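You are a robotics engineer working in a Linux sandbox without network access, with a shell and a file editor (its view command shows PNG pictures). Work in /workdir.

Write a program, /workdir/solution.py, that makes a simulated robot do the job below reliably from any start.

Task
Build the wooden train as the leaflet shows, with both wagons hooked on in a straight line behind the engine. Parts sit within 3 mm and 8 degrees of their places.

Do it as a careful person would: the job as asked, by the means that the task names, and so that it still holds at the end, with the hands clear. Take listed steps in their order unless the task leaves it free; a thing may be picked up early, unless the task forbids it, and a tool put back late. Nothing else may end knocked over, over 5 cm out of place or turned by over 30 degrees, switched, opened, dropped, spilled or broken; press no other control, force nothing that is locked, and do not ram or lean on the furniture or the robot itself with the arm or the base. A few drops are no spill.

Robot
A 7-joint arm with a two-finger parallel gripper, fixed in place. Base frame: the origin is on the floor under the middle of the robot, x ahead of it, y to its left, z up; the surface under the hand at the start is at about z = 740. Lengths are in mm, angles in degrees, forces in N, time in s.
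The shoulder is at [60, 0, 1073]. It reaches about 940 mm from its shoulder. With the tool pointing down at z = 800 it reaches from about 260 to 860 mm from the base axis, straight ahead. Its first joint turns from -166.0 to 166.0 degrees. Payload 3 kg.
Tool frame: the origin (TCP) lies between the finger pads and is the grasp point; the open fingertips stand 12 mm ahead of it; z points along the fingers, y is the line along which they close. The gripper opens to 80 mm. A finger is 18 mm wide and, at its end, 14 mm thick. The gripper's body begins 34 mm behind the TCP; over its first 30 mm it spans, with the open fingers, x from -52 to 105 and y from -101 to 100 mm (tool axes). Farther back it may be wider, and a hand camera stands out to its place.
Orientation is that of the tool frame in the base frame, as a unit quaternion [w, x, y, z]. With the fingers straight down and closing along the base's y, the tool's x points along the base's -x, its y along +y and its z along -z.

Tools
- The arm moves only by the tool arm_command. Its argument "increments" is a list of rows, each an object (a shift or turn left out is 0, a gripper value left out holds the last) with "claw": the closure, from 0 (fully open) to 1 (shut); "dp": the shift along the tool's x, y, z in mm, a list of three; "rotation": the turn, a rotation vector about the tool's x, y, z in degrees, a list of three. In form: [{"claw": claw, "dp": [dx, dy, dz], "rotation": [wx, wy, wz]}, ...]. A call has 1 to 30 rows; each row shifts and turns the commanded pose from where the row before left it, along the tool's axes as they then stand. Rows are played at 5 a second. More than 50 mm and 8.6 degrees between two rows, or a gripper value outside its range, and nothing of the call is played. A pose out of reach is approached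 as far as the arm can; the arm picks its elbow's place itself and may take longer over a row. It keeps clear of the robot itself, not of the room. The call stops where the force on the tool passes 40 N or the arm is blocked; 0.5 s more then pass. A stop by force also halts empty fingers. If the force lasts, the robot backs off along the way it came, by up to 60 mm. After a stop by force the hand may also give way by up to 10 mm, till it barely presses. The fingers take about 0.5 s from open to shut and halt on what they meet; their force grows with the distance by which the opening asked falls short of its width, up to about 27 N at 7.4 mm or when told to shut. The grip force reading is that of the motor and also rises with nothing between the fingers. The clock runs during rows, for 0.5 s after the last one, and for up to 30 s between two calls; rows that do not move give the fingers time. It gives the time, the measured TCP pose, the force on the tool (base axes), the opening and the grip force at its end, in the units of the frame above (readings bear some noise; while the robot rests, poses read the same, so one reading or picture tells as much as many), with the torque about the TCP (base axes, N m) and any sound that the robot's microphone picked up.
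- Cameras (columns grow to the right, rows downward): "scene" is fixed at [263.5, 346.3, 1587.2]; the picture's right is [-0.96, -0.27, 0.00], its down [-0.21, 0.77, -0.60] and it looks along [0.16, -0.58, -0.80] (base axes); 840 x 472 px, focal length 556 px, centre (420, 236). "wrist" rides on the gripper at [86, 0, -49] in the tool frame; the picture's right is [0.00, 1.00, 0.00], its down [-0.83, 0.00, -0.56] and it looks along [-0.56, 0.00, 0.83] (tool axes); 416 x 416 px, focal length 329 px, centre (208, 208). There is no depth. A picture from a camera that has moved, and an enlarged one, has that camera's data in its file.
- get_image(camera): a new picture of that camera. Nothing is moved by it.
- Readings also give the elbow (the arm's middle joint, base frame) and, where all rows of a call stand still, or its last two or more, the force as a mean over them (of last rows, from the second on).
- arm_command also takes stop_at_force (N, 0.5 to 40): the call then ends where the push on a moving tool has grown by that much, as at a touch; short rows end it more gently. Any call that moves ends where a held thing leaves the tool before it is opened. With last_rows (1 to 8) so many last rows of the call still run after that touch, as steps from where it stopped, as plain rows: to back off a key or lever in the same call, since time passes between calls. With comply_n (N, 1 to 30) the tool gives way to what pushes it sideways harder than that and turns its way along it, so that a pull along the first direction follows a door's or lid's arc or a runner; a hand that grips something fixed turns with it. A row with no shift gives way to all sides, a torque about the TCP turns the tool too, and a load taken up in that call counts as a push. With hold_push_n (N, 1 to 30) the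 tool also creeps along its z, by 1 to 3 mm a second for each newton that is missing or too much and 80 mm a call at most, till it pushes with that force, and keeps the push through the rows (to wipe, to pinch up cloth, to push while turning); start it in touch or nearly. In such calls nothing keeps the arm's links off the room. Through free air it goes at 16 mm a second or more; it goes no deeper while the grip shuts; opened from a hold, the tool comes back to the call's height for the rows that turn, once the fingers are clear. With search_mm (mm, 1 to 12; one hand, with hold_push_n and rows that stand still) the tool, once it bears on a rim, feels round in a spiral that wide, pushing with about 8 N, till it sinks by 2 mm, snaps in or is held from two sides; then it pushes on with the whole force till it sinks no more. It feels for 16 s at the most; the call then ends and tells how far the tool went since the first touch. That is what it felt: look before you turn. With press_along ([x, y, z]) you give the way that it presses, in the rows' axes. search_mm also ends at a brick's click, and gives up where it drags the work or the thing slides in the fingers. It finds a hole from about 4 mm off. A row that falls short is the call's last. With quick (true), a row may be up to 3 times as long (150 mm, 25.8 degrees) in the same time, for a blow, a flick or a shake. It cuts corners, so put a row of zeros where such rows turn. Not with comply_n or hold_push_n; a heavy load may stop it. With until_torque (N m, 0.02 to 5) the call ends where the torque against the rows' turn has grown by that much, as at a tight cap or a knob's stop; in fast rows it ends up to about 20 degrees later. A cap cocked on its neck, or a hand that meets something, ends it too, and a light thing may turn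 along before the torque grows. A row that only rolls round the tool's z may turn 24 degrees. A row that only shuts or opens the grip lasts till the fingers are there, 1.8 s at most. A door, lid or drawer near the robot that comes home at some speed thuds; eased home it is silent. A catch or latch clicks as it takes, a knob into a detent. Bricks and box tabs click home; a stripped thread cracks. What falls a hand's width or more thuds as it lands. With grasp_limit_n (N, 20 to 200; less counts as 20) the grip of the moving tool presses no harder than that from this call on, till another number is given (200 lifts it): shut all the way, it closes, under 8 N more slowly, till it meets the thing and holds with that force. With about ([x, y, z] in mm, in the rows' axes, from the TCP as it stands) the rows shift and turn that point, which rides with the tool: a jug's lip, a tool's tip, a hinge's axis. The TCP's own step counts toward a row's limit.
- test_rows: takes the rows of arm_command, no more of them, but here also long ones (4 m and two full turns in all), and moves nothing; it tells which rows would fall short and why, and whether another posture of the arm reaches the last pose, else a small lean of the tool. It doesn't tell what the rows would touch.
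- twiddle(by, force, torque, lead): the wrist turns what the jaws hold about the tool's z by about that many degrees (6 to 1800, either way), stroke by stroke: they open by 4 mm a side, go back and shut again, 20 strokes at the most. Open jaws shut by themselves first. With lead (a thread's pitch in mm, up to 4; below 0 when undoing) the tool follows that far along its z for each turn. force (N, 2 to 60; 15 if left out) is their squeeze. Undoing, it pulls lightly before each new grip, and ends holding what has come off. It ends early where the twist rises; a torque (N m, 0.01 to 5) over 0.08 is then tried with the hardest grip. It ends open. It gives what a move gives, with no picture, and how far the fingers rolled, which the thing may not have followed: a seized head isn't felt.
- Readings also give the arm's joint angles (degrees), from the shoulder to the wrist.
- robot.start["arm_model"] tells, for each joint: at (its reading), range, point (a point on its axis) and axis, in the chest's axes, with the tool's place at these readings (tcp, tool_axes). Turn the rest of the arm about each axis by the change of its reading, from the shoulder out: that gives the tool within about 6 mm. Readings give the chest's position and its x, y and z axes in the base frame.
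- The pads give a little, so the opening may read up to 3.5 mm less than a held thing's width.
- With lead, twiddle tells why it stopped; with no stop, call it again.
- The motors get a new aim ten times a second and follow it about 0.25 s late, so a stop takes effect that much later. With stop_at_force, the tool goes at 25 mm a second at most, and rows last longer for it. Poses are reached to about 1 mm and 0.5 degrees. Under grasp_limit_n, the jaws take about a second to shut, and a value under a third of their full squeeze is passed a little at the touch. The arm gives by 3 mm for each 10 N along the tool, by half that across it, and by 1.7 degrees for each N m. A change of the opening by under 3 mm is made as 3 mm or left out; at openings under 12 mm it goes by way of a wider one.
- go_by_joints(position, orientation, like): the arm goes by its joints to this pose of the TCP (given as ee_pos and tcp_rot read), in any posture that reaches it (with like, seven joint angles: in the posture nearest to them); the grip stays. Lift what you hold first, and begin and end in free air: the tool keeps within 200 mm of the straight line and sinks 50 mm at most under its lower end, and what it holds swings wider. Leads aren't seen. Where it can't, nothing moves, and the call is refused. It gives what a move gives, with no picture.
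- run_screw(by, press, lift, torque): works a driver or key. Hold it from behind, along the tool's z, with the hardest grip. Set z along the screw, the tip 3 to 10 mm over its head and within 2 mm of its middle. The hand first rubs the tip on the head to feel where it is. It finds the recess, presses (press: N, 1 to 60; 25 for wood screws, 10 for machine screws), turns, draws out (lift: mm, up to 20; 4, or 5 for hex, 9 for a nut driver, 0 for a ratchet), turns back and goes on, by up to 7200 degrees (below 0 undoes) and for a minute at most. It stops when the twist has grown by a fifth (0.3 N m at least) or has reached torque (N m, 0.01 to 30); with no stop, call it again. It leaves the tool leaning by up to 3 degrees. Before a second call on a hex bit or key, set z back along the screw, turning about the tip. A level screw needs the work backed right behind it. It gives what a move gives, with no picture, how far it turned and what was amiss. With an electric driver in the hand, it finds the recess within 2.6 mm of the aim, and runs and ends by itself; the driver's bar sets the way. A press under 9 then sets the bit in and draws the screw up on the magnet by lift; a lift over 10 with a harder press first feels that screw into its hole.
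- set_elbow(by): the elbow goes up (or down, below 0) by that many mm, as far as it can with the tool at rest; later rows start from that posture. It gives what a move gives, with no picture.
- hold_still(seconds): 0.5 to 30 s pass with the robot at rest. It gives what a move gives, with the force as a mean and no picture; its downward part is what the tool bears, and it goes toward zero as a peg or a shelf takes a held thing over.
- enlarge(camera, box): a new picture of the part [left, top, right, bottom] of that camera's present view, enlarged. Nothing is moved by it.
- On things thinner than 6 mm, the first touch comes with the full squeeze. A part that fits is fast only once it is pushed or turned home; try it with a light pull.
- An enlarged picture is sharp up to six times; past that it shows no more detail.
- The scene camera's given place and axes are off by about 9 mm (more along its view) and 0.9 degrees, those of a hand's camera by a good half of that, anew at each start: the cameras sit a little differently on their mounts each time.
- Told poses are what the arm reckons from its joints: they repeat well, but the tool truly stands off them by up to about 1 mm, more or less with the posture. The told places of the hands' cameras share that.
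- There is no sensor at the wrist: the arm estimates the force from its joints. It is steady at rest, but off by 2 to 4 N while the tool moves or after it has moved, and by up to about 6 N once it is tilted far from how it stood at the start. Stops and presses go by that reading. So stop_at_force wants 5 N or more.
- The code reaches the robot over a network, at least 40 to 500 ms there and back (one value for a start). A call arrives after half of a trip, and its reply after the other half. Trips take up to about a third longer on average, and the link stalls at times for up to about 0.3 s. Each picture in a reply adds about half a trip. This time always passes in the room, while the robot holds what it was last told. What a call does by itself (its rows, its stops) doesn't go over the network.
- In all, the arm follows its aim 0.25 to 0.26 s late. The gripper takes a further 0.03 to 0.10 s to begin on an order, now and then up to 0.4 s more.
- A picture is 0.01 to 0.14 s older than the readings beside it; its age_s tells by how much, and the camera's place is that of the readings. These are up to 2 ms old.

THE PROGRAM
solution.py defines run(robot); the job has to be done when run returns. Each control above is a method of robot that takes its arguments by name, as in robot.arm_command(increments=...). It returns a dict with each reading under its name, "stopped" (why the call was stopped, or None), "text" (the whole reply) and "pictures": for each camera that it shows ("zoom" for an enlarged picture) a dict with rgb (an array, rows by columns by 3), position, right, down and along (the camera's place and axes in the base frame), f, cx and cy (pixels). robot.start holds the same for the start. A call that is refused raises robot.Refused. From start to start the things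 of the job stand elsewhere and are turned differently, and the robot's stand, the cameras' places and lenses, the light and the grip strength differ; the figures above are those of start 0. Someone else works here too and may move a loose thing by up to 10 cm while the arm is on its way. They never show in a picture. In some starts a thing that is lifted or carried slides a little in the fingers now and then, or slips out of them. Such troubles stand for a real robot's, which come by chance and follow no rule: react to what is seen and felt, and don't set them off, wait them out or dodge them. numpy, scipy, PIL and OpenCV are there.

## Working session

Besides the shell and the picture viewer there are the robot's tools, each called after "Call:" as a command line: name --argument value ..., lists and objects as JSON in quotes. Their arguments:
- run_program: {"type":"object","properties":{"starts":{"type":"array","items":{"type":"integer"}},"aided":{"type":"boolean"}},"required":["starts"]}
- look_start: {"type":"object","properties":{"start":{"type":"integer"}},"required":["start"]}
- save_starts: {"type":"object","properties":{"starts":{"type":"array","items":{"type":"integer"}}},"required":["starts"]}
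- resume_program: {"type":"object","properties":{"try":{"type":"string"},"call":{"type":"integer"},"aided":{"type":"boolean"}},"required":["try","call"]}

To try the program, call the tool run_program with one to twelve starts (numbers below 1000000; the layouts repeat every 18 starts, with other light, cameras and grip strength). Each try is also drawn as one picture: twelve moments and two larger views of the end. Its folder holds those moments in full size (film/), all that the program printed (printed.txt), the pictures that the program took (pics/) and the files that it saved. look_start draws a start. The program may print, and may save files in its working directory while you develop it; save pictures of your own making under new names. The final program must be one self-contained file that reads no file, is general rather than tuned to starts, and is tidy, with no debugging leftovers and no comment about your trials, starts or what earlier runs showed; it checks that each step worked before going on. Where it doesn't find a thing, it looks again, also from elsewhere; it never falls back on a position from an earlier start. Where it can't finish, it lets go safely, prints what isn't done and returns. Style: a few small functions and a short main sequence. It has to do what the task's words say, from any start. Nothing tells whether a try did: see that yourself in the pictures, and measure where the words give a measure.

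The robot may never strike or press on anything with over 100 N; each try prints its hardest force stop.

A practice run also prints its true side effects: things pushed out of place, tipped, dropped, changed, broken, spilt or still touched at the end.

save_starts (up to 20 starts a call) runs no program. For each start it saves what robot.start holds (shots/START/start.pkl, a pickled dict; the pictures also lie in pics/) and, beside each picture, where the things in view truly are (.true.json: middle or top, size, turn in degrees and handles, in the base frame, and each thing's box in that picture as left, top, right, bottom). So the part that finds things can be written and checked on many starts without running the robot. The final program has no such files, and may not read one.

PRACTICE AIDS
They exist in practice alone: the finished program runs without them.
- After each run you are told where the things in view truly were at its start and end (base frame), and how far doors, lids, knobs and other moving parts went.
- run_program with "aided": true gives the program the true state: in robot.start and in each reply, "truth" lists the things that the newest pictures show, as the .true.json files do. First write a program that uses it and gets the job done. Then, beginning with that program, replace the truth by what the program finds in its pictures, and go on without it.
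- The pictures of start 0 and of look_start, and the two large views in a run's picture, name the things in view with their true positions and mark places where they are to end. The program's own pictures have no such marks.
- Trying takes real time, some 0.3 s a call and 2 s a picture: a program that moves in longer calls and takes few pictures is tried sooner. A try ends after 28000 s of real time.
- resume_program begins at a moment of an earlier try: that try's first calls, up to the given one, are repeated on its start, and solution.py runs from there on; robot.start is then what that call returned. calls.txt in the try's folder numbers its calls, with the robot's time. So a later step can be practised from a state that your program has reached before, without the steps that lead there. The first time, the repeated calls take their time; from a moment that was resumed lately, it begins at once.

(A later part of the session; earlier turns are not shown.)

View /workdir/dev/a.png

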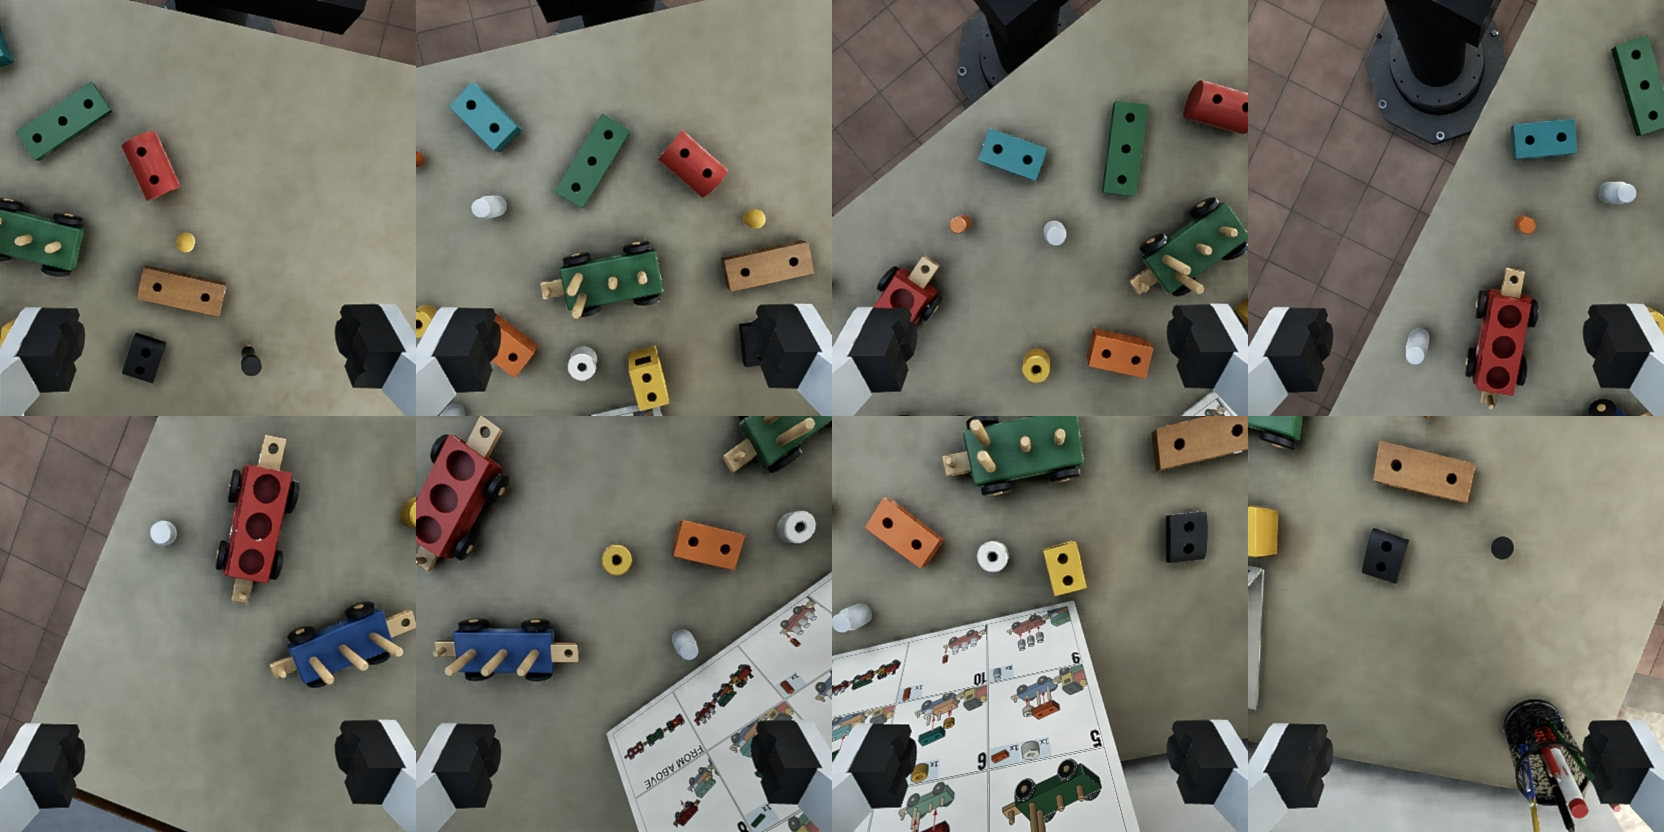

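View /workdir/dev/b.png

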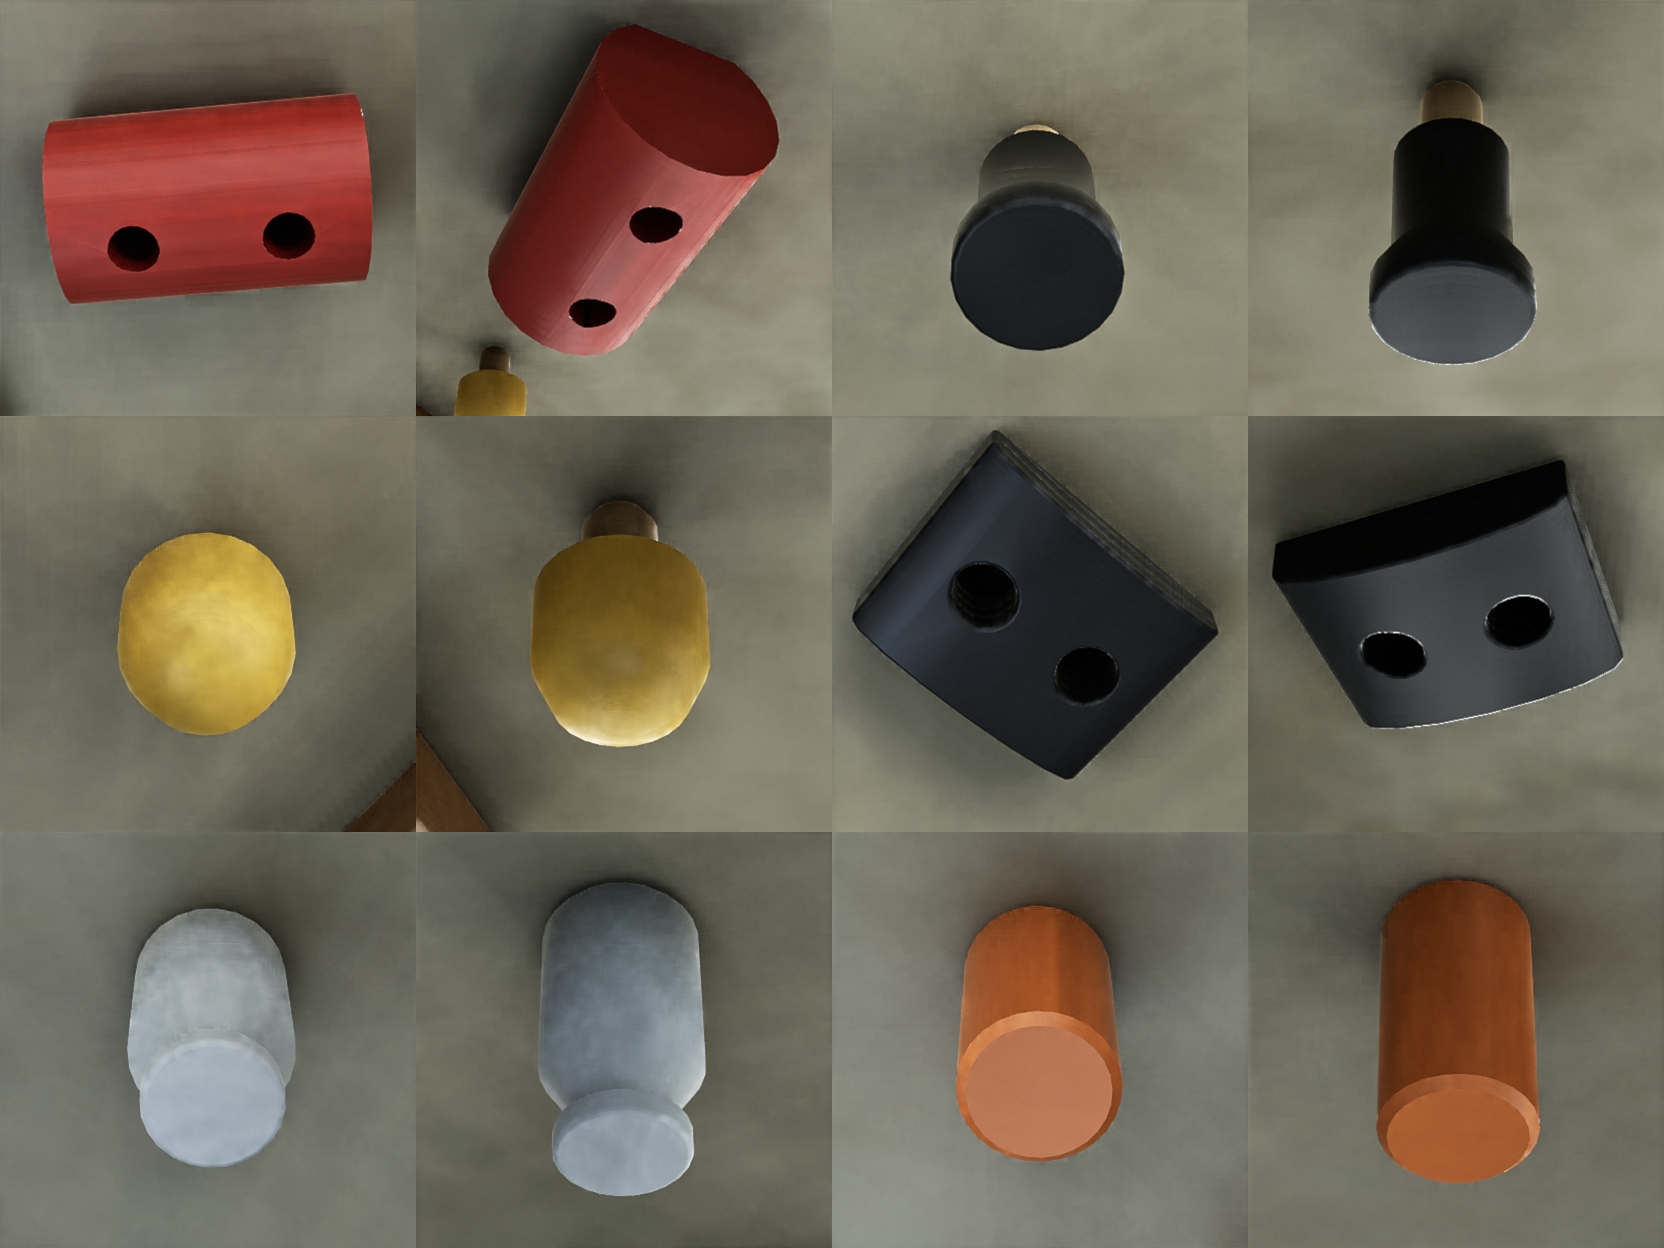

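```bash
cd /workdir; mkdir -p src; cat > src/10_geometry.py <<'EOF'
# ---------------------------------------------------------------- poses

def pose(position=(0, 0, 0), turn=(0, 0, 0)):
    """A 4x4 pose from a position and a rotation vector in degrees."""
    T = np.eye(4)
    T[:3, :3] = Rotation.from_rotvec(turn, degrees=True).as_matrix()
    T[:3, 3] = position
    return T


def shift(x=0.0, y=0.0, z=0.0):
    return pose((x, y, z))


def spin(x=0.0, y=0.0, z=0.0):
    return pose(turn=(x, y, z))


def apply(T, points):
    return np.asarray(points, float) @ T[:3, :3].T + T[:3, 3]


def twist(T):
    """Position and rotation vector of a pose, as six numbers."""
    return np.r_[T[:3, 3], Rotation.from_matrix(T[:3, :3]).as_rotvec(degrees=True)]


def heading(T):
    return np.degrees(np.arctan2(T[1, 0], T[0, 0]))


def wrap(angle):
    return (angle + 180.0) % 360.0 - 180.0


def unit(v):
    return v / np.maximum(norm(v, axis=-1, keepdims=True), 1e-9)


# ---------------------------------------------------------------- shapes

def circle(radius, x=0.0, y=0.0, z=0.0, n=24):
    a = np.linspace(0, 2 * np.pi, n, endpoint=False)
    return np.c_[x + radius * np.cos(a), y + radius * np.sin(a), np.full(n, float(z))]


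def lathe(profile, x=0.0, y=0.0, n=24):
    """Corners of a turned solid whose profile is a list of (radius, height)."""
    return np.vstack([circle(r, x, y, z, n) for r, z in profile])


def box(xs, ys, zs, bevel=0.0):
    corners = np.array(list(product(xs, ys, zs)), float)
    inward = np.sign(corners.mean(0) - corners) * bevel
    return np.vstack([corners + inward * (1 - axis) for axis in np.eye(3)])


class Shape:
    """A union of coloured convex solids, with the rims of its holes."""

    def __init__(self, solids, rims=()):
        self.colours = [colour for colour, _ in solids]
        self.rims = list(rims)
        hulls = [ConvexHull(corners) for _, corners in solids]
        self.corners = [hull.points[hull.vertices] for hull in hulls]
        self.planes = [np.unique(hull.equations.round(5), axis=0).astype(np.float32)
                       for hull in hulls]
        edges = [self._edges(hull) for hull in hulls] + [self._rim(rim) for rim in self.rims]
        self.edge, self.tangent, self.left, self.right = (np.vstack(e) for e in zip(*edges))
        self.sharp = np.sum(self.left * self.right, 1) < 0.3
        self.sharp |= np.all(self.left == self.right, 1)
        self.skin = self._skin(hulls)
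        self.centre = (self.skin.min(0) + self.skin.max(0)) / 2
        self.radius = norm(self.skin - self.centre, axis=1).max()

    @staticmethod
    def _edges(hull):
        """Points along the hull's edges, their directions and the two faces' normals."""
        normals, spacing, rows = hull.equations[:, :3], max(1.5, hull.area ** 0.5 / 100), []
        for i, j in product(range(len(normals)), range(3)):
            k = hull.neighbors[i, j]
            if k > i and normals[i] @ normals[k] < 0.9999:
                a, b = hull.points[np.delete(hull.simplices[i], j)]
                n = int(norm(b - a) / spacing) + 1
                rows += [(a + (b - a) * (s + 0.5) / n, b - a, normals[i], normals[k])
                         for s in range(n)]
        points, along, left, right = np.array(rows).transpose(1, 0, 2)
        return points, unit(along), left, right

    @staticmethod
    def _rim(rim):
        points, facing = rim
        normals = np.tile([0.0, 0.0, facing], (len(points), 1))
        return points, unit(np.roll(points, -1, 0) - np.roll(points, 1, 0)), normals, normals

    @staticmethod
    def _skin(hulls):
        """An even scatter of points over the surface."""
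        points, spacing = [], max(3.0, max(hull.area for hull in hulls) ** 0.5 / 50)
        for hull in hulls:
            for corners in hull.points[hull.simplices]:
                n = int(norm(corners - np.roll(corners, 1, 0), axis=1).max() / spacing) + 1
                i, j = np.triu_indices(n + 1)
                points.append(np.c_[i, j - i, n - j] @ corners / n)
        points = np.vstack(points)
        _, first = np.unique((points / spacing).round(), axis=0, return_index=True)
        return points[first]

    def hides(self, points, eye, margin=0.3):
        """Which points (shape's frame) are hidden from the eye by this shape?"""
        hidden = np.zeros(len(points), bool)
        rays = (points - eye).astype(np.float32)
        for planes, corners in zip(self.planes, self.corners):
            middle = corners.mean(0)
            aside = norm(np.cross(unit(rays), middle - eye), axis=1)
            near = np.flatnonzero(aside < norm(corners - middle, axis=1).max() + abs(margin))
            height = (planes[:, :3] @ eye + planes[:, 3] + margin).astype(np.float32)
            slope = rays[near] @ planes[:, :3].T
            t = -height / np.where(slope == 0, np.float32(1e-9), slope)
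            enter = np.where(slope < 0, t, 0).max(1)
            hidden[near] |= enter < np.where(slope >= 0, t, 1).min(1).clip(max=1)
        return hidden
EOF
cat > dev/head.py <<'EOF'
from itertools import product
import cv2, numpy as np, pickle, time
from numpy.linalg import inv, norm
from scipy.spatial import ConvexHull, cKDTree
from scipy.spatial.transform import Rotation
EOF
cat > dev/dims.py <<'EOF'
exec(open('/workdir/dev/head.py').read()); exec(open('/workdir/src/10_geometry.py').read())
import json,os,sys
class View:
    def __init__(s,p,D=np.eye(4)):
        s.told=np.eye(4); R=np.c_[p['right'],p['down'],p['along']]; s.told[:3,:3]=Rotation.from_matrix(R).as_matrix(); s.told[:3,3]=p['position']
        s.T=s.told@D; s.f=p['f']; s.f0=p['f']; s.c=np.array([p['cx'],p['cy']])-0.5; s.rgb=p['rgb']
        im=cv2.GaussianBlur(p['rgb'].astype('f4'),(0,0),0.7 if p['f']<400 else 1.0); s.im=im
    def project(s,X):
        q=apply(inv(s.T),X); return s.c+s.f*q[...,:2]/q[...,2:]
def visible(sh,T,v):
    eye=apply(inv(T),v.T[:3,3]); d=unit(eye-sh.edge)
    a=np.sum(d*sh.left,1); b=np.sum(d*sh.right,1)
    i=np.flatnonzero((a*b<0)|(sh.sharp&(a>0.1)&(b>0.1)))
    i=i[~sh.hides(sh.edge[i],eye)]
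    X=apply(T,sh.edge[i]); uv=v.project(X); t=unit(v.project(X+sh.tangent[i]@T[:3,:3].T*0.1)-uv)
    ok=np.all((uv>3)&(uv<412),1)
    return X[ok],uv[ok],np.c_[-t[:,1],t[:,0]][ok]
def search(v,uv,n,R):
    s=np.arange(-R-1,R+1.01,0.5); t=np.c_[n[:,1],-n[:,0]]
    P=uv[:,None]+n[:,None]*s[None,:,None]
    prof=sum(cv2.remap(v.im,(P+t[:,None]*k).astype('f4'),None,1,borderMode=cv2.BORDER_REPLICATE) for k in(-1,0,1))/3
    d=prof[:,2:]-prof[:,:-2]; l=d.mean(2); g=np.sqrt(l**2+3*((d-l[...,None])**2).sum(2))/(prof[:,1:-1].mean(2)+60); s=s[1:-1]
    peak=(g[:,1:-1]>=g[:,2:])&(g[:,1:-1]>=g[:,:-2])
    k=np.argmax(peak*np.minimum(g[:,1:-1],0.2)*np.exp(-(s[1:-1]/R)**2),1)+1; r=np.arange(len(k))
    a,b,c=g[r,k-1],g[r,k],g[r,k+1]
    return s[k]+0.25*((a-c)/np.minimum(a-2*b+c,-1e-6)).clip(-1,1), np.clip((b-0.02)/0.06,0,1)*peak.any(1)
def peg(x,y,z0,z1,r,c): return ('wood',lathe([(r,z0),(r,z1-c),(r-c*0.8,z1)],x,y,16))
def wheels(p):
    out=[]
    for x in(p['wx0'],p['wx1']):
        for s in(-1,1):
            w=lathe([(p['wr']-p['wb'],p['wy0']),(p['wr'],p['wy0']+p['wb']),(p['wr'],p['wy1']-p['wb']),(p['wr']-p['wb'],p['wy1'])])
            out.append(('black',np.c_[w[:,0]+x,s*w[:,2],w[:,1]+p['wr']]))
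            w=lathe([(p['hr'],p['wy1']-1),(p['hr'],p['hy'])],n=16)
            out.append(('wood',np.c_[w[:,0]+x,s*w[:,2],w[:,1]+p['wr']]))
    return out
def chassis(p,c): return [(c,box((-p['L'],p['L']),(-26,26),(12,30),p['bev'])),('wood',box((p['L']-2,p['tx']),(-p['tw'],p['tw']),(p['tz0'],p['tz1']),0.6)),peg(p['px'],0,p['tz1'],p['pz'],p['pr'],p['pc'])]+wheels(p)
def eye(p): return [('wood',box((-p['ex'],-p['L']+2),(-p['ew'],p['ew']),(p['ez0'],p['ez1'])))],[(circle(p['er'],-p['ec'],0,p['ez1']),1)]
CH=dict(L=58,bev=1.5,tx=85,tw=12,tz0=12,tz1=18,px=76,pz=34,pr=4,pc=1.8,wx0=-38,wx1=38,wr=17,wb=1,wy0=27,wy1=35,hr=5,hy=35.5)
EY=dict(ex=89,ew=12,ez0=19,ez1=25,er=5.5,ec=77)
def blk(p,xs): return Shape([('c',box((-p['a'],p['a']),(-p['b'],p['b']),(0,p['h'])))],[(circle(p['r'],x,y,p['h']),1) for x,y in xs])
def boiler(p):
    a=np.linspace(-1,1,27)*np.arccos((p['R']-p['h'])/p['R']); y=p['R']*np.sin(a); z=p['h']-p['R']+p['R']*np.cos(a)
    rims=[circle(p['r'],x) for x in(p['s0'],p['s1'])]
    for r in rims: r[:,2]=p['h']-p['R']+np.sqrt(p['R']**2-r[:,1]**2)
    return Shape([('c',np.vstack([np.c_[np.full(27,x),y,z] for x in(-p['a'],p['a'])]))],[(r,1) for r in rims])
def roof(p):
    top=lambda y:p['h']-p['d']*(y/p['b'])**2
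    y=np.linspace(-p['b'],p['b'],9); pr=np.r_[np.c_[y,top(y)],[[-p['b'],0],[p['b'],0]]]
    rims=[circle(p['r'],0,x) for x in(-p['s'],p['s'])]
    for r in rims: r[:,2]=top(r[:,1])
    return Shape([('c',np.vstack([np.c_[np.full(11,x),pr] for x in(-p['a'],p['a'])]))],[(r,1) for r in rims])
def dowel(p): return ('wood',lathe([(p['dr']-1.2,0),(p['dr'],1.5),(p['dr'],p['z0'])],n=16))
M={
'toy engine':(dict(CH,L=60,tx=85,a=-40,b=-4,h=48,r=4.5,c=2,cx=36,cy=12,H=83),lambda p:Shape(chassis(p,'green')+[peg(p['a'],0,30,p['h'],p['r'],p['c']),peg(p['b'],0,30,p['h'],p['r'],p['c'])]+[peg(p['cx'],s*p['cy'],30,p['H'],p['r'],p['c']) for s in(-1,1)])),
'goods wagon':(dict(CH,**EY,s=36,H=85,r=4.5,c=2),lambda p:Shape(chassis(p,'blue')+eye(p)[0]+[peg(x*p['s'],0,30,p['H'],p['r'],p['c']) for x in(-1,0,1)],eye(p)[1])),
'milk wagon':(dict(CH,**EY,s=36,H=42,r=14.5,a=56,b=22),lambda p:Shape(chassis(p,'red')+eye(p)[0]+[('red',box((-p['a'],p['a']),(-p['b'],p['b']),(30,p['H'])))],eye(p)[1]+[(circle(p['r'],x*p['s'],0,p['H'],40),1) for x in(-1,0,1)])),
'red boiler block':(dict(R=22,h=40,a=35,r=5.5,s0=-17,s1=17),boiler),
'black cab roof':(dict(a=21,b=27,h=15,d=5,r=5.5,s=12),roof),
'yellow cab block':(dict(a=18,b=25,h=44,r=5.5,s=12),lambda p:blk(p,[(0,-p['s']),(0,p['s'])])),
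'orange long block':(dict(a=36,b=20,h=22,r=5.5,s=18),lambda p:blk(p,[(-p['s'],0),(p['s'],0)])),
'teal long block':(dict(a=36,b=20,h=22,r=5.5,s=18),lambda p:blk(p,[(-p['s'],0),(p['s'],0)])),
'green plank':(dict(a=55,b=20,h=12,r=5.5,s=36),lambda p:blk(p,[(-p['s'],0),(0,0),(p['s'],0)])),
'white round block':(dict(R=17,h=22,c=1.5,r=5.5,d=1.5),lambda p:Shape([('c',lathe([(p['R']-p['c'],0),(p['R'],p['c']),(p['R'],p['h']-p['c']),(p['R']-p['c'],p['h'])]))],[(circle(p['r'],0,0,p['h']),1)])),
'yellow round block':(dict(R=17,h=22,c=1.5,r=5.5,d=1.5),lambda p:Shape([('c',lathe([(p['R']-p['c'],0),(p['R'],p['c']),(p['R'],p['h']-p['c']),(p['R']-p['c'],p['h'])]))],[(circle(p['r'],0,0,p['h']),1)])),
'lamp':(dict(R=9,h=34,c=1.5),lambda p:Shape([('c',lathe([(p['R'],0),(p['R'],p['h']-p['c']),(p['R']-p['c'],p['h'])]))])),
'toy milk churn':(dict(R=13,c=1.5,z1=30,rn=8,z2=38,rl=10,z3=42,h=47),lambda p:Shape([('c',lathe([(p['R']-p['c'],0),(p['R'],p['c']),(p['R'],p['z1']),(p['rn'],p['z2'])])),('c',lathe([(p['rn'],p['z2']),(p['rn'],p['z3'])])),('c',lathe([(p['rl'],p['z3']),(p['rl'],p['h']-1),(p['rl']-1,p['h'])]))])),
'black chimney':(dict(dr=4.5,z0=12,r=9,z1=34,R=12,z2=39,h=45),lambda p:Shape([dowel(p),('c',lathe([(p['r'],p['z0']),(p['r'],p['z1'])])),('c',lathe([(p['r'],p['z1']),(p['R'],p['z2']),(p['R'],p['h']-1),(p['R']-1,p['h'])]))])),
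'yellow steam dome':(dict(dr=4.5,z0=12,R=11,z1=24,r2=8.5,z2=31,r3=4,h=34),lambda p:Shape([dowel(p),('c',lathe([(p['R'],p['z0']),(p['R'],p['z1']),(p['r2'],p['z2']),(p['r3'],p['h'])]))])),
}
def terms(sh,T,v,R):
    X,uv,n=visible(sh,T,v); off,w=search(v,uv,n,R)
    J=np.stack([np.sum((v.project(X+e*0.01)-uv)*n,1)/0.01 for e in np.eye(3)],1)
    return X,uv,n,off,w,J
def twistJ(X,J,F):
    Jl=J@F[:3,:3]; return np.c_[Jl,np.cross(apply(inv(F),X),Jl)*np.pi/180]
def draw(sh,T,v,k=1):
    X,uv,n=visible(sh,T,v); im=cv2.resize(v.rgb[...,::-1],None,fx=k,fy=k,interpolation=cv2.INTER_CUBIC)
    for p in uv: cv2.circle(im,tuple(((p+0.5)*k*16-8).astype(int)),16,(255,0,255),-1,cv2.LINE_AA,4)
    return im
DATA=pickle.load(open('/workdir/runs/005_start8/data.pkl','rb'))
def views(name,D,zoom=None): return [View(l['pic'],D) for l in DATA['log'] if l['tag']==name and (zoom is None or (l['pic']['f']>340)==zoom)]
def truth(name):
    t=[t for t in DATA['truth'] if t['name']==name][0]
    return pose((*t['centre'][:2],740),(0,0,t['yaw']))@shift({'toy engine':-12.5}.get(name,0))
EOF
cat > dev/d1.py <<'EOF'
exec(open('/workdir/dev/dims.py').read())
names=['red boiler block','yellow cab block','orange long block','teal long block','green plank','white round block','yellow round block','black cab roof']
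S={n:M[n][1](M[n][0]) for n in M}; P={n:truth(n) for n in M}; V={n:views(n,np.eye(4),False) for n in names}
D=np.eye(4)
for R in[16,14,12,10,8,6,4,3,2,2,2]:
    N=6+6*len(names); H=np.zeros((N,N)); g=np.zeros(N); res=[]
    for i,n in enumerate(names):
        for v in V[n]:
            v.T=v.told@D; X,uv,nn,off,w,J=terms(S[n],P[n],v,R)
            A=np.zeros((len(X),N)); A[:,:6]=-twistJ(X,J,v.T); A[:,6+6*i:12+6*i]=twistJ(X,J,P[n])
            w=w/(1+(off/(R/3))**2); H+=A.T@(A*w[:,None]); g+=A.T@(w*off); res+=list(off[w>0.3])
        H[6+6*i:12+6*i,6+6*i:12+6*i]+=np.diag([1e3,1e3,1e9,1e9,1e9,10] if R>5 else [1,1,1e9,1e9,1e9,1])
    d=np.linalg.solve(H+np.eye(N)*1e-3,g); D=D@pose(d[:3],d[3:6])
    for i,n in enumerate(names): P[n]=P[n]@pose(d[6+6*i:9+6*i],d[9+6*i:12+6*i])
    print(R,twist(D).round(2),np.median(np.abs(res)).round(2))
for n in names: print(n,twist(inv(truth(n))@P[n]).round(1))
np.save('dev/D.npy',D)
ims=[draw(S[n],P[n],v) for n in['toy engine','goods wagon','milk wagon'] for v in [views(n,D,True)[k] for k in(0,1,4,5)]]
cv2.imwrite('dev/a.png',np.vstack([np.hstack(ims[k*4:k*4+4]) for k in range(3)]))
EOF
sed -i "s/^def truth(name):/def truth(name):\n    if name=='lamp': return shift(317,-318,740)/" dev/dims.py; python3 dev/d1.py
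```

```text
16 [-1.83  5.14 -4.46  0.94  0.56  0.47] 1.48
14 [-1.76  5.39 -4.66  0.96  0.57  0.37] 0.58
12 [-1.58  5.2  -4.65  0.91  0.53  0.3 ] 0.48
10 [-1.57  4.78 -4.73  0.8   0.55  0.21] 0.46
8 [-1.5   4.32 -4.86  0.68  0.54  0.16] 0.43
6 [-1.28  4.11 -4.91  0.62  0.49  0.11] 0.39
4 [ 0.06  3.98 -4.88  0.58  0.09  0.4 ] 0.36
3 [ 0.53  4.   -4.87  0.58 -0.06  0.56] 0.33
2 [ 0.75  4.   -4.85  0.58 -0.13  0.65] 0.3
2 [ 0.88  4.   -4.84  0.58 -0.17  0.7 ] 0.3
2 [ 1.01  4.   -4.84  0.58 -0.21  0.74] 0.3
red boiler block [-0.9 -0.2  0.  -0.  -0.  -0.7]
yellow cab block [ 0.3  0.1  0.  -0.   0.  -0.1]
orange long block [ 0.   0.9 -0.   0.   0.  -0.1]
teal long block [ 0.4 -0.1 -0.  -0.   0.  -0.2]
green plank [ 0.1 -0.5  0.   0.  -0.  -0.4]
white round block [-0.3 -0.1 -0.  -0.  -0.  -1.7]
yellow round block [ 0.4 -0.1  0.  -0.   0.  -0.7]
black cab roof [-0.8  0.5 -0.   0.  -0.  -0.2]
```

View /workdir/dev/a.png

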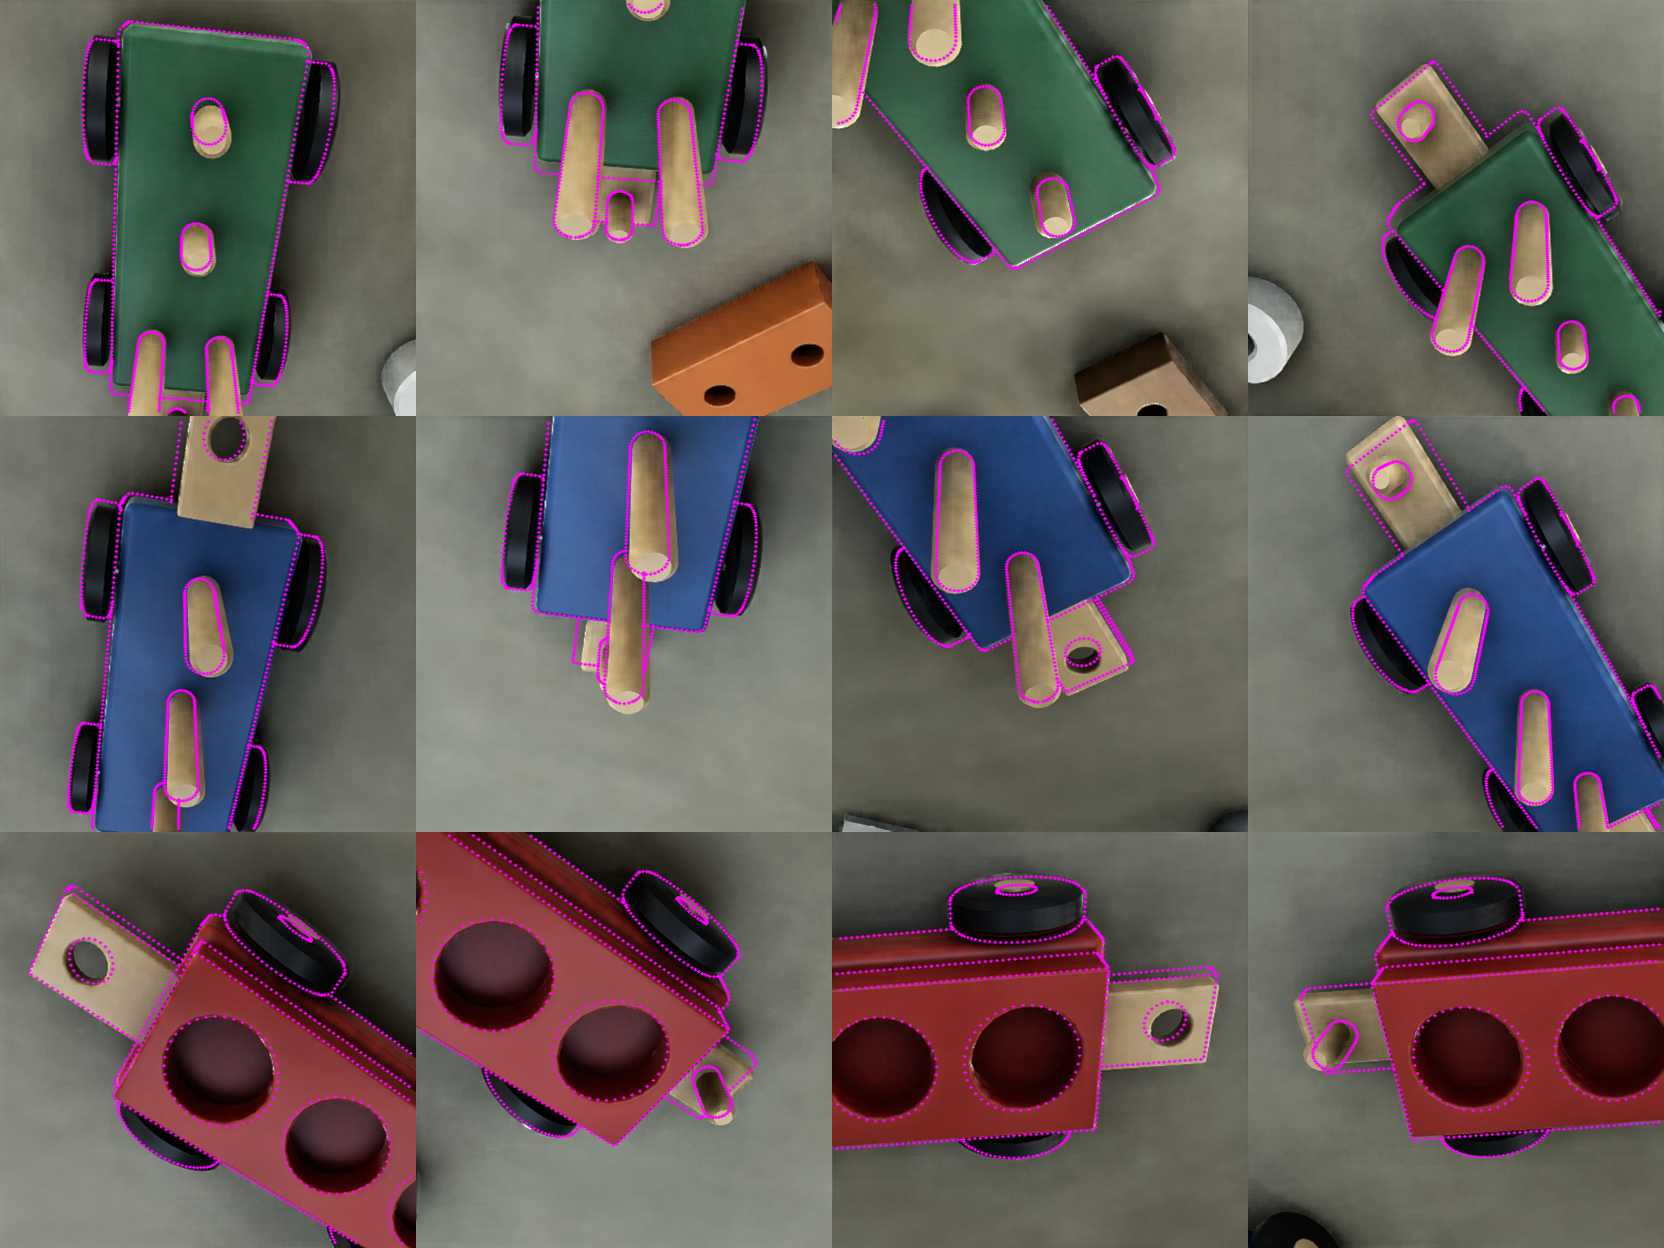

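```bash
cd /workdir; cat > dev/d2.py <<'EOF'
exec(open('/workdir/dev/dims.py').read())
Shape._skin=staticmethod(lambda hulls: np.vstack([h.points for h in hulls]))
def vis_idx(sh,T,v):
    eye=apply(inv(T),v.T[:3,3]); d=unit(eye-sh.edge)
    a=np.sum(d*sh.left,1); b=np.sum(d*sh.right,1)
    i=np.flatnonzero((a*b<0)|(sh.sharp&(a>0.1)&(b>0.1)))
    i=i[~sh.hides(sh.edge[i],eye)]
    uv=v.project(apply(T,sh.edge[i])); return i[np.all((uv>3)&(uv<412),1)]
M['toy engine'][0].update(L=58,a=-38,b=-2,cx=38,tz0=14,tz1=20,pz=37,tw=11)
for n in('goods wagon','milk wagon'): M[n][0].update(tz0=14,tz1=20,pz=37,tw=11,ew=11,ez0=21,ez1=27)
names=list(M); D=np.load('dev/D.npy'); P={n:truth(n) for n in names}; V={n:views(n,D) for n in names}
if os.path.exists('dev/state.pkl'):
    D,P,pp=pickle.load(open('dev/state.pkl','rb'))
    for n in names: M[n][0].update(pp[n])
fs=1.0
for R in eval(sys.argv[1]):
    idx={};N=7
    for n in names: idx[n]=N; N+=6+len(M[n][0])
    H=np.zeros((N,N)); g=np.zeros(N); rep={}
    for n in names:
        p,mk=M[n]; sh=mk(p); o=idx[n]; dX=[]
        for k in p:
            s2=mk({**p,k:p[k]+0.02}); _,j=cKDTree(np.c_[s2.edge,3*np.abs(s2.tangent),s2.left+s2.right]).query(np.c_[sh.edge,3*np.abs(sh.tangent),sh.left+sh.right])
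            d=s2.edge[j]-sh.edge; d-=s2.tangent[j]*np.sum(d*s2.tangent[j],1)[:,None]; d/=0.02; d[norm(d,axis=1)>4]=0; dX.append(d@P[n][:3,:3].T)
        dX=np.array(dX); res=[]
        for v in V[n]:
            v.T=v.told@D; v.f=v.f0*fs; k=max(1,v.f0/328.6*0.6)
            i=vis_idx(sh,P[n],v); X,uv,nn,off,w,J=terms(sh,P[n],v,round(R*k))
            A=np.zeros((len(X),N)); A[:,:6]=-twistJ(X,J,v.T); A[:,6]=np.sum((uv-v.c)*nn,1)/100
            A[:,o:o+6]=twistJ(X,J,P[n]); A[:,o+6:o+6+len(p)]=np.einsum('kni,ni->nk',dX[:,i],J)
            w=w/(1+(off/(R*k/4))**2)**2/k; H+=A.T@(A*w[:,None]); g+=A.T@(w*off); res+=list(off[w>0.05]/norm(J,axis=1)[w>0.05])
        H[o:o+6,o:o+6]+=np.diag([1,1,1e9,1e9,1e9,1]); H[o+6:o+6+len(p),o+6:o+6+len(p)]+=np.eye(len(p))*10
        rep[n]=np.median(np.abs(res))
    H[6,6]+=1e9*(len(sys.argv)<3)
    d=np.linalg.solve(H+np.eye(N)*1e-3,g); D=D@pose(d[:3],d[3:6]); fs*=1+d[6]/100
    for n in names:
        o=idx[n]; P[n]=P[n]@pose(d[o:o+3],d[o+3:o+6])
        for j,k in enumerate(M[n][0]): M[n][0][k]+=float(np.clip(d[o+6+j],-1,1))
        for k in('wb','bev','c','pc'):
            if k in M[n][0]: M[n][0][k]=max(M[n][0][k],0.1)
    print(R,twist(D).round(2),round(fs,4),flush=True)
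for n in names: print(n,round(rep[n],2),twist(inv(truth(n))@P[n])[[0,1,5]].round(1),' '.join(f'{k}={v:.1f}' for k,v in M[n][0].items()))
pickle.dump((D,P,{n:M[n][0] for n in names}),open('dev/state.pkl','wb'))
S={n:M[n][1](M[n][0]) for n in M}
ims=[draw(S[n],P[n],v) for n in['toy engine','goods wagon','milk wagon'] for v in [views(n,D,True)[k] for k in(1,5,8,9)]]
cv2.imwrite('dev/a.png',np.vstack([np.hstack(ims[k*4:k*4+4]) for k in range(3)]))
ims=[draw(S[n],P[n],v) for n in['red boiler block','black chimney','yellow steam dome','black cab roof','toy milk churn','white round block'] for v in views(n,D,True)]
cv2.imwrite('dev/b.png',np.vstack([np.hstack(ims[k*4:k*4+4]) for k in range(3)]))
EOF
time python3 dev/d2.py "[6,5,5,4,4,3,3,3,3,2,2,2]"
```

```text
6 [ 0.29  3.75 -4.4   0.55 -0.05  0.8 ] 1.0
5 [-0.05  3.59 -4.09  0.52  0.03  0.82] 1.0
5 [-0.28  3.44 -3.93  0.49  0.09  0.82] 1.0
4 [-0.41  3.34 -3.84  0.46  0.12  0.83] 1.0
4 [-0.5   3.28 -3.79  0.45  0.14  0.83] 1.0
3 [-0.53  3.24 -3.75  0.44  0.15  0.83] 1.0
3 [-0.55  3.23 -3.73  0.44  0.15  0.83] 1.0
3 [-0.55  3.21 -3.71  0.44  0.15  0.82] 1.0
3 [-0.56  3.2  -3.7   0.43  0.15  0.82] 1.0
2 [-0.56  3.18 -3.68  0.43  0.15  0.82] 1.0
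2 [-0.56  3.17 -3.67  0.42  0.15  0.82] 1.0
2 [-0.56  3.16 -3.66  0.42  0.15  0.82] 1.0
toy engine 0.12 [-1.1  0.4 -0.2] L=57.3 bev=2.2 tx=86.6 tw=9.9 tz0=11.9 tz1=18.4 px=76.7 pz=36.3 pr=4.0 pc=2.5 wx0=-37.3 wx1=36.8 wr=16.6 wb=0.3 wy0=27.6 wy1=34.9 hr=4.3 hy=35.5 a=-36.3 b=-2.3 h=50.4 r=5.2 c=2.6 cx=36.8 cy=12.0 H=83.3
goods wagon 0.12 [0.8 0.6 0. ] L=57.8 bev=2.2 tx=86.7 tw=9.8 tz0=11.7 tz1=18.6 px=76.9 pz=36.5 pr=3.8 pc=2.3 wx0=-37.0 wx1=37.1 wr=16.6 wb=0.9 wy0=27.3 wy1=35.3 hr=4.8 hy=35.9 ex=87.9 ew=10.9 ez0=21.7 ez1=29.2 er=5.0 ec=77.0 s=37.0 H=85.1 r=5.2 c=2.1
milk wagon 0.14 [ 0.  -0.3 -0.3] L=57.9 bev=2.1 tx=86.6 tw=9.9 tz0=12.4 tz1=18.4 px=77.2 pz=36.5 pr=3.9 pc=2.6 wx0=-36.9 wx1=37.2 wr=16.7 wb=1.4 wy0=26.4 wy1=35.5 hr=5.5 hy=36.3 ex=87.7 ew=11.0 ez0=22.1 ez1=29.3 er=5.2 ec=76.9 s=36.9 H=41.6 r=13.7 a=55.8 b=21.9
red boiler block 0.17 [-0.8 -0.1 -0.8] R=22.1 h=40.0 a=34.6 r=5.3 s0=-16.8 s1=17.1
black cab roof 0.09 [-0.9  0.4 -0.4] a=20.7 b=26.4 h=14.8 d=4.9 r=5.8 s=12.2
yellow cab block 0.13 [-0.1  0.3 -0.4] a=17.6 b=24.7 h=44.1 r=5.6 s=12.0
orange long block 0.1 [ 0.1  0.9 -0.1] a=36.0 b=19.9 h=21.4 r=5.6 s=18.5
teal long block 0.11 [ 0.4 -0.2 -0. ] a=35.8 b=20.0 h=21.9 r=5.6 s=18.4
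green plank 0.1 [ 0.2 -0.3 -0.3] a=54.9 b=19.8 h=11.9 r=5.6 s=37.0
white round block 0.07 [-0.5  0.  -1. ] R=17.1 h=21.6 c=1.3 r=5.4 d=1.5
yellow round block 0.07 [ 0.2 -0.2  1.9] R=17.1 h=22.1 c=1.5 r=5.4 d=1.5
lamp 0.09 [-0.1  0.1  5.1] R=9.5 h=34.1 c=1.6
toy milk churn 0.1 [0.2 0.5 1.3] R=13.1 c=1.9 z1=29.8 rn=7.7 z2=39.0 rl=10.4 z3=42.8 h=47.4
black chimney 0.1 [-0.3  1.  -0.9] dr=5.0 z0=14.2 r=9.0 z1=34.2 R=11.8 z2=39.0 h=45.3
yellow steam dome 0.08 [-0.3 -0.6 -1. ] dr=4.9 z0=14.0 R=11.1 z1=24.8 r2=8.4 z2=31.2 r3=4.0 h=34.0
real	0m53.146s
user	1m8.477s
sys	0m0.347s
```

View /workdir/dev/a.png

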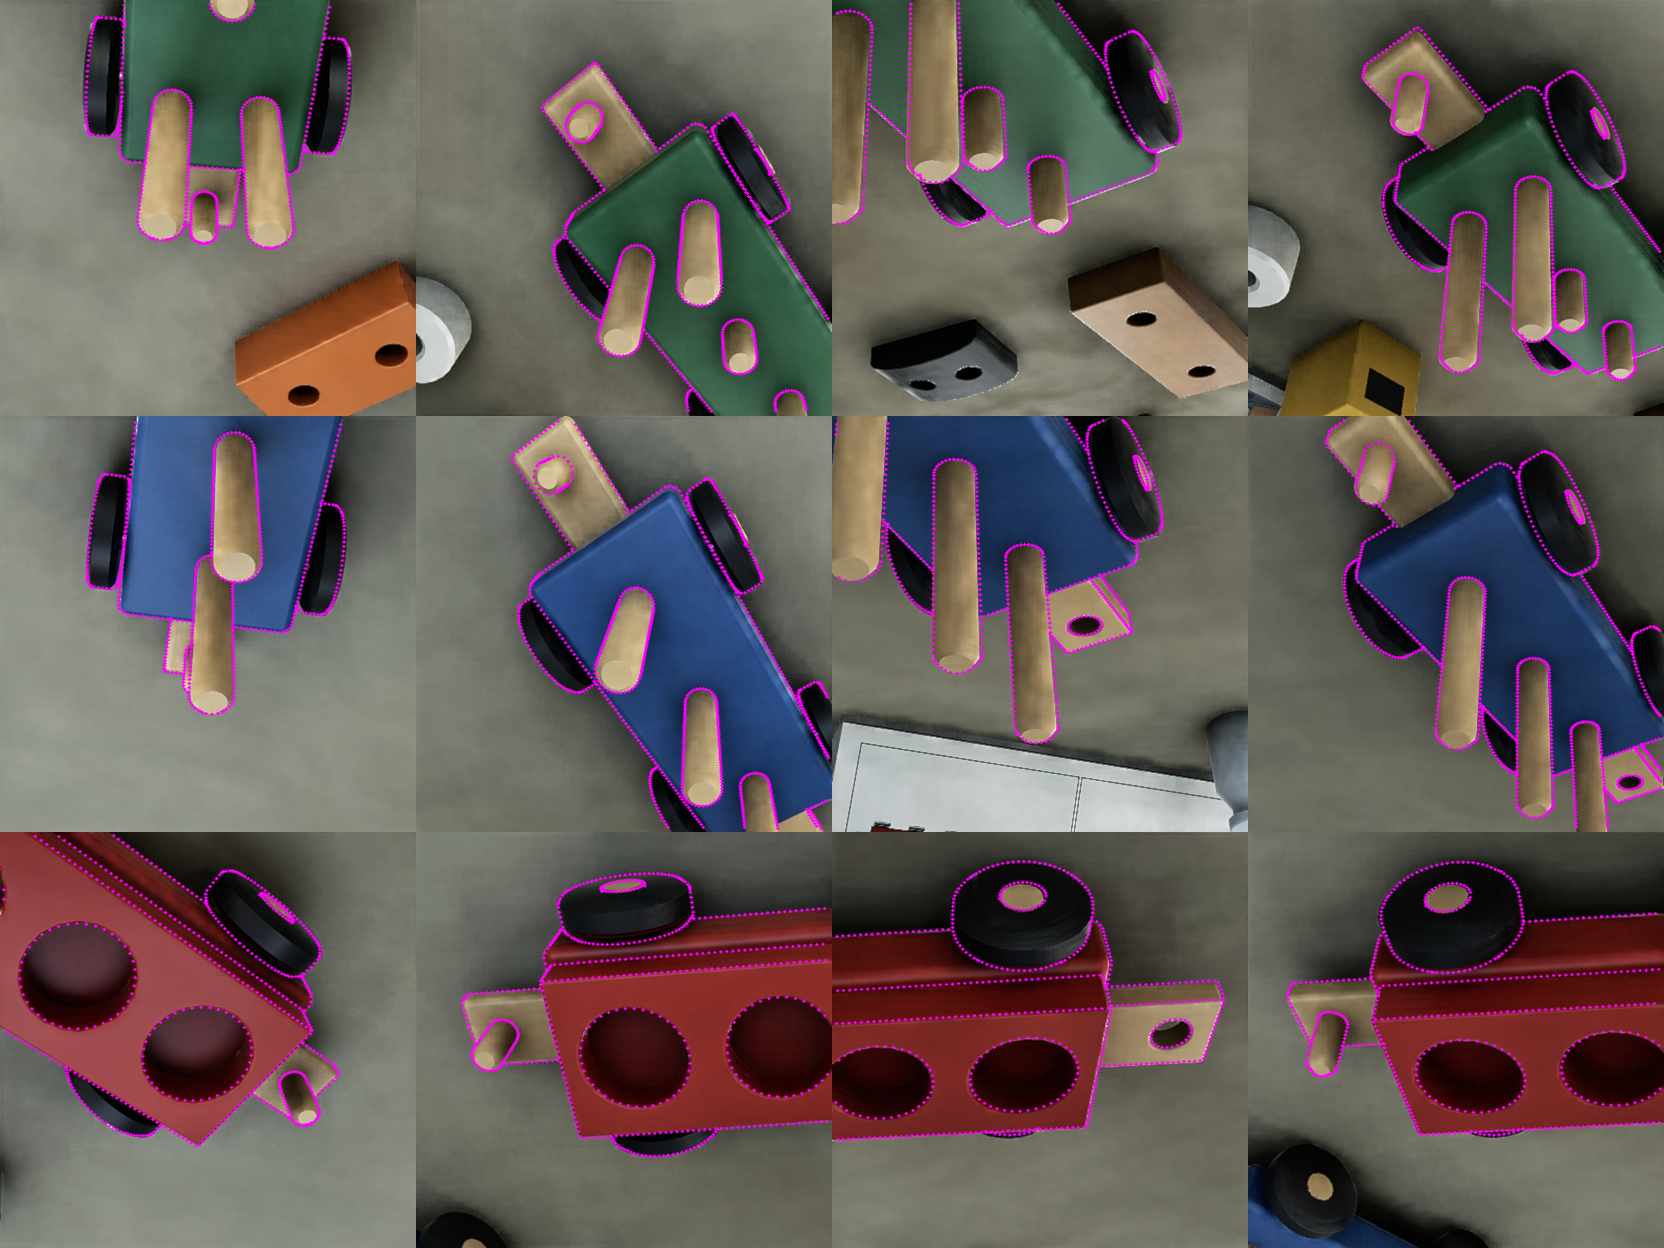

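```bash
cd /workdir
python3 dev/d2.py "[2,2,2]" f | head -3 | cut -c1-100; python3 - <<'EOF'
import pickle,cv2,numpy as np
ims=[]
for i in (1,9,3,6):
    s=pickle.load(open(f'shots/{i}/start.pkl','rb')); c=s['pictures']['scene']
    im=c['rgb'][...,::-1].copy()
    for x in range(0,840,50): cv2.line(im,(x,0),(x,472),(255,0,255) if x%100==0 else (255,255,0),1); cv2.putText(im,str(x),(x+2,465),0,0.4,(0,255,255))
    for y in range(0,472,50): cv2.line(im,(0,y),(840,y),(255,0,255) if y%100==0 else (255,255,0),1)
    ims.append(cv2.addWeighted(im,0.4,c['rgb'][...,::-1],0.6,0))
from scipy.optimize import least_squares
# leaflet corners read off the start pictures: top-left, top-right, bottom-right, bottom-left
obs={1:[(421,33),(614,84),(555,248),(375,181)],9:[(523,79),(670,141),(600,276),(469,192)],3:[(534,17),(702,134),(588,278),(462,146)],6:[(93,83),(336,0),(372,131),(201,247)],0:[(80,175),(219,17),(314,135),(221,291)],13:[(527,76),(711,199),(610,321),(464,192)],8:[(481,44),(653,117),(592,245),(441,159)]}
for i,o in obs.items():
    c=pickle.load(open(f'shots/{i}/start.pkl','rb'))['pictures']['scene']
    def f(p):
        x,y,a,W,L,b=p; d=np.array([np.cos(a),np.sin(a),0]); n=np.array([-d[1],d[0],0]); up=d*np.cos(b)+[0,0,np.sin(b)]; o0=np.array([x,y,742])
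        P=np.array([o0+n*W/2+up*L,o0-n*W/2+up*L,o0-n*W/2,o0+n*W/2])-c['position']; z=P@c['along']
        return (np.c_[c['cx']+c['f']*(P@c['right'])/z,c['cy']+c['f']*(P@c['down'])/z]-o).ravel()
    r=least_squares(f,[700,0,0.3,400,300,1]); print(i,r.x[:2].round(),np.degrees(r.x[2]).round(),r.x[3:5].round(),np.degrees(r.x[5]).round(1),round(r.cost,1))
EOF
```

```text
2 [-0.56  3.14 -3.48  0.42  0.15  0.82] 0.9991
2 [-0.56  3.13 -3.37  0.42  0.15  0.81] 0.9986
2 [-0.56  3.13 -3.27  0.42  0.15  0.81] 0.9982
1 [ 755. -210.] 0.0 [412. 309.] 58.1 5.6
9 [ 900. -189.] 0.0 [423. 303.] 60.9 1.8
3 [714. 414.] 40.0 [417. 295.] 60.1 0.1
6 [535. 627.] 39.0 [423. 285.] 66.4 192.6
0 [ 734. -261.] -1.0 [417. 295.] 60.4 1.3
13 [806. 384.] 46.0 [422. 297.] 59.5 2.8
8 [ 715. -302.] 1.0 [427. 304.] 61.5 6.2Exception ignored on flushing sys.stdout:
BrokenPipeError: [Errno 32] Broken pipe
```

Call:
save_starts --starts '[18,19,20,21,22,23,24,25,26,27,28,29,30,31,32,33,34,35,36,37]'

```text
shots/18: start.pkl, pics/000_scene.true.json, pics/000_wrist.true.json
shots/19: start.pkl, pics/000_scene.true.json, pics/000_wrist.true.json
shots/20: start.pkl, pics/000_scene.true.json, pics/000_wrist.true.json
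shots/21: start.pkl, pics/000_scene.true.json, pics/000_wrist.true.json
shots/22: start.pkl, pics/000_scene.true.json, pics/000_wrist.true.json
shots/23: start.pkl, pics/000_scene.true.json, pics/000_wrist.true.json
shots/24: start.pkl, pics/000_scene.true.json, pics/000_wrist.true.json
shots/25: start.pkl, pics/000_scene.true.json, pics/000_wrist.true.json
shots/26: start.pkl, pics/000_scene.true.json, pics/000_wrist.true.json
shots/27: start.pkl, pics/000_scene.true.json, pics/000_wrist.true.json
shots/28: start.pkl, pics/000_scene.true.json, pics/000_wrist.true.json
shots/29: start.pkl, pics/000_scene.true.json, pics/000_wrist.true.json
shots/30: start.pkl, pics/000_scene.true.json, pics/000_wrist.true.json
shots/31: start.pkl, pics/000_scene.true.json, pics/000_wrist.true.json
shots/32: start.pkl, pics/000_scene.true.json, pics/000_wrist.true.json
shots/33: start.pkl, pics/000_scene.true.json, pics/000_wrist.true.json
shots/34: start.pkl, pics/000_scene.true.json, pics/000_wrist.true.json
shots/35: start.pkl, pics/000_scene.true.json, pics/000_wrist.true.json
shots/36: start.pkl, pics/000_scene.true.json, pics/000_wrist.true.json
shots/37: start.pkl, pics/000_scene.true.json, pics/000_wrist.true.json
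```

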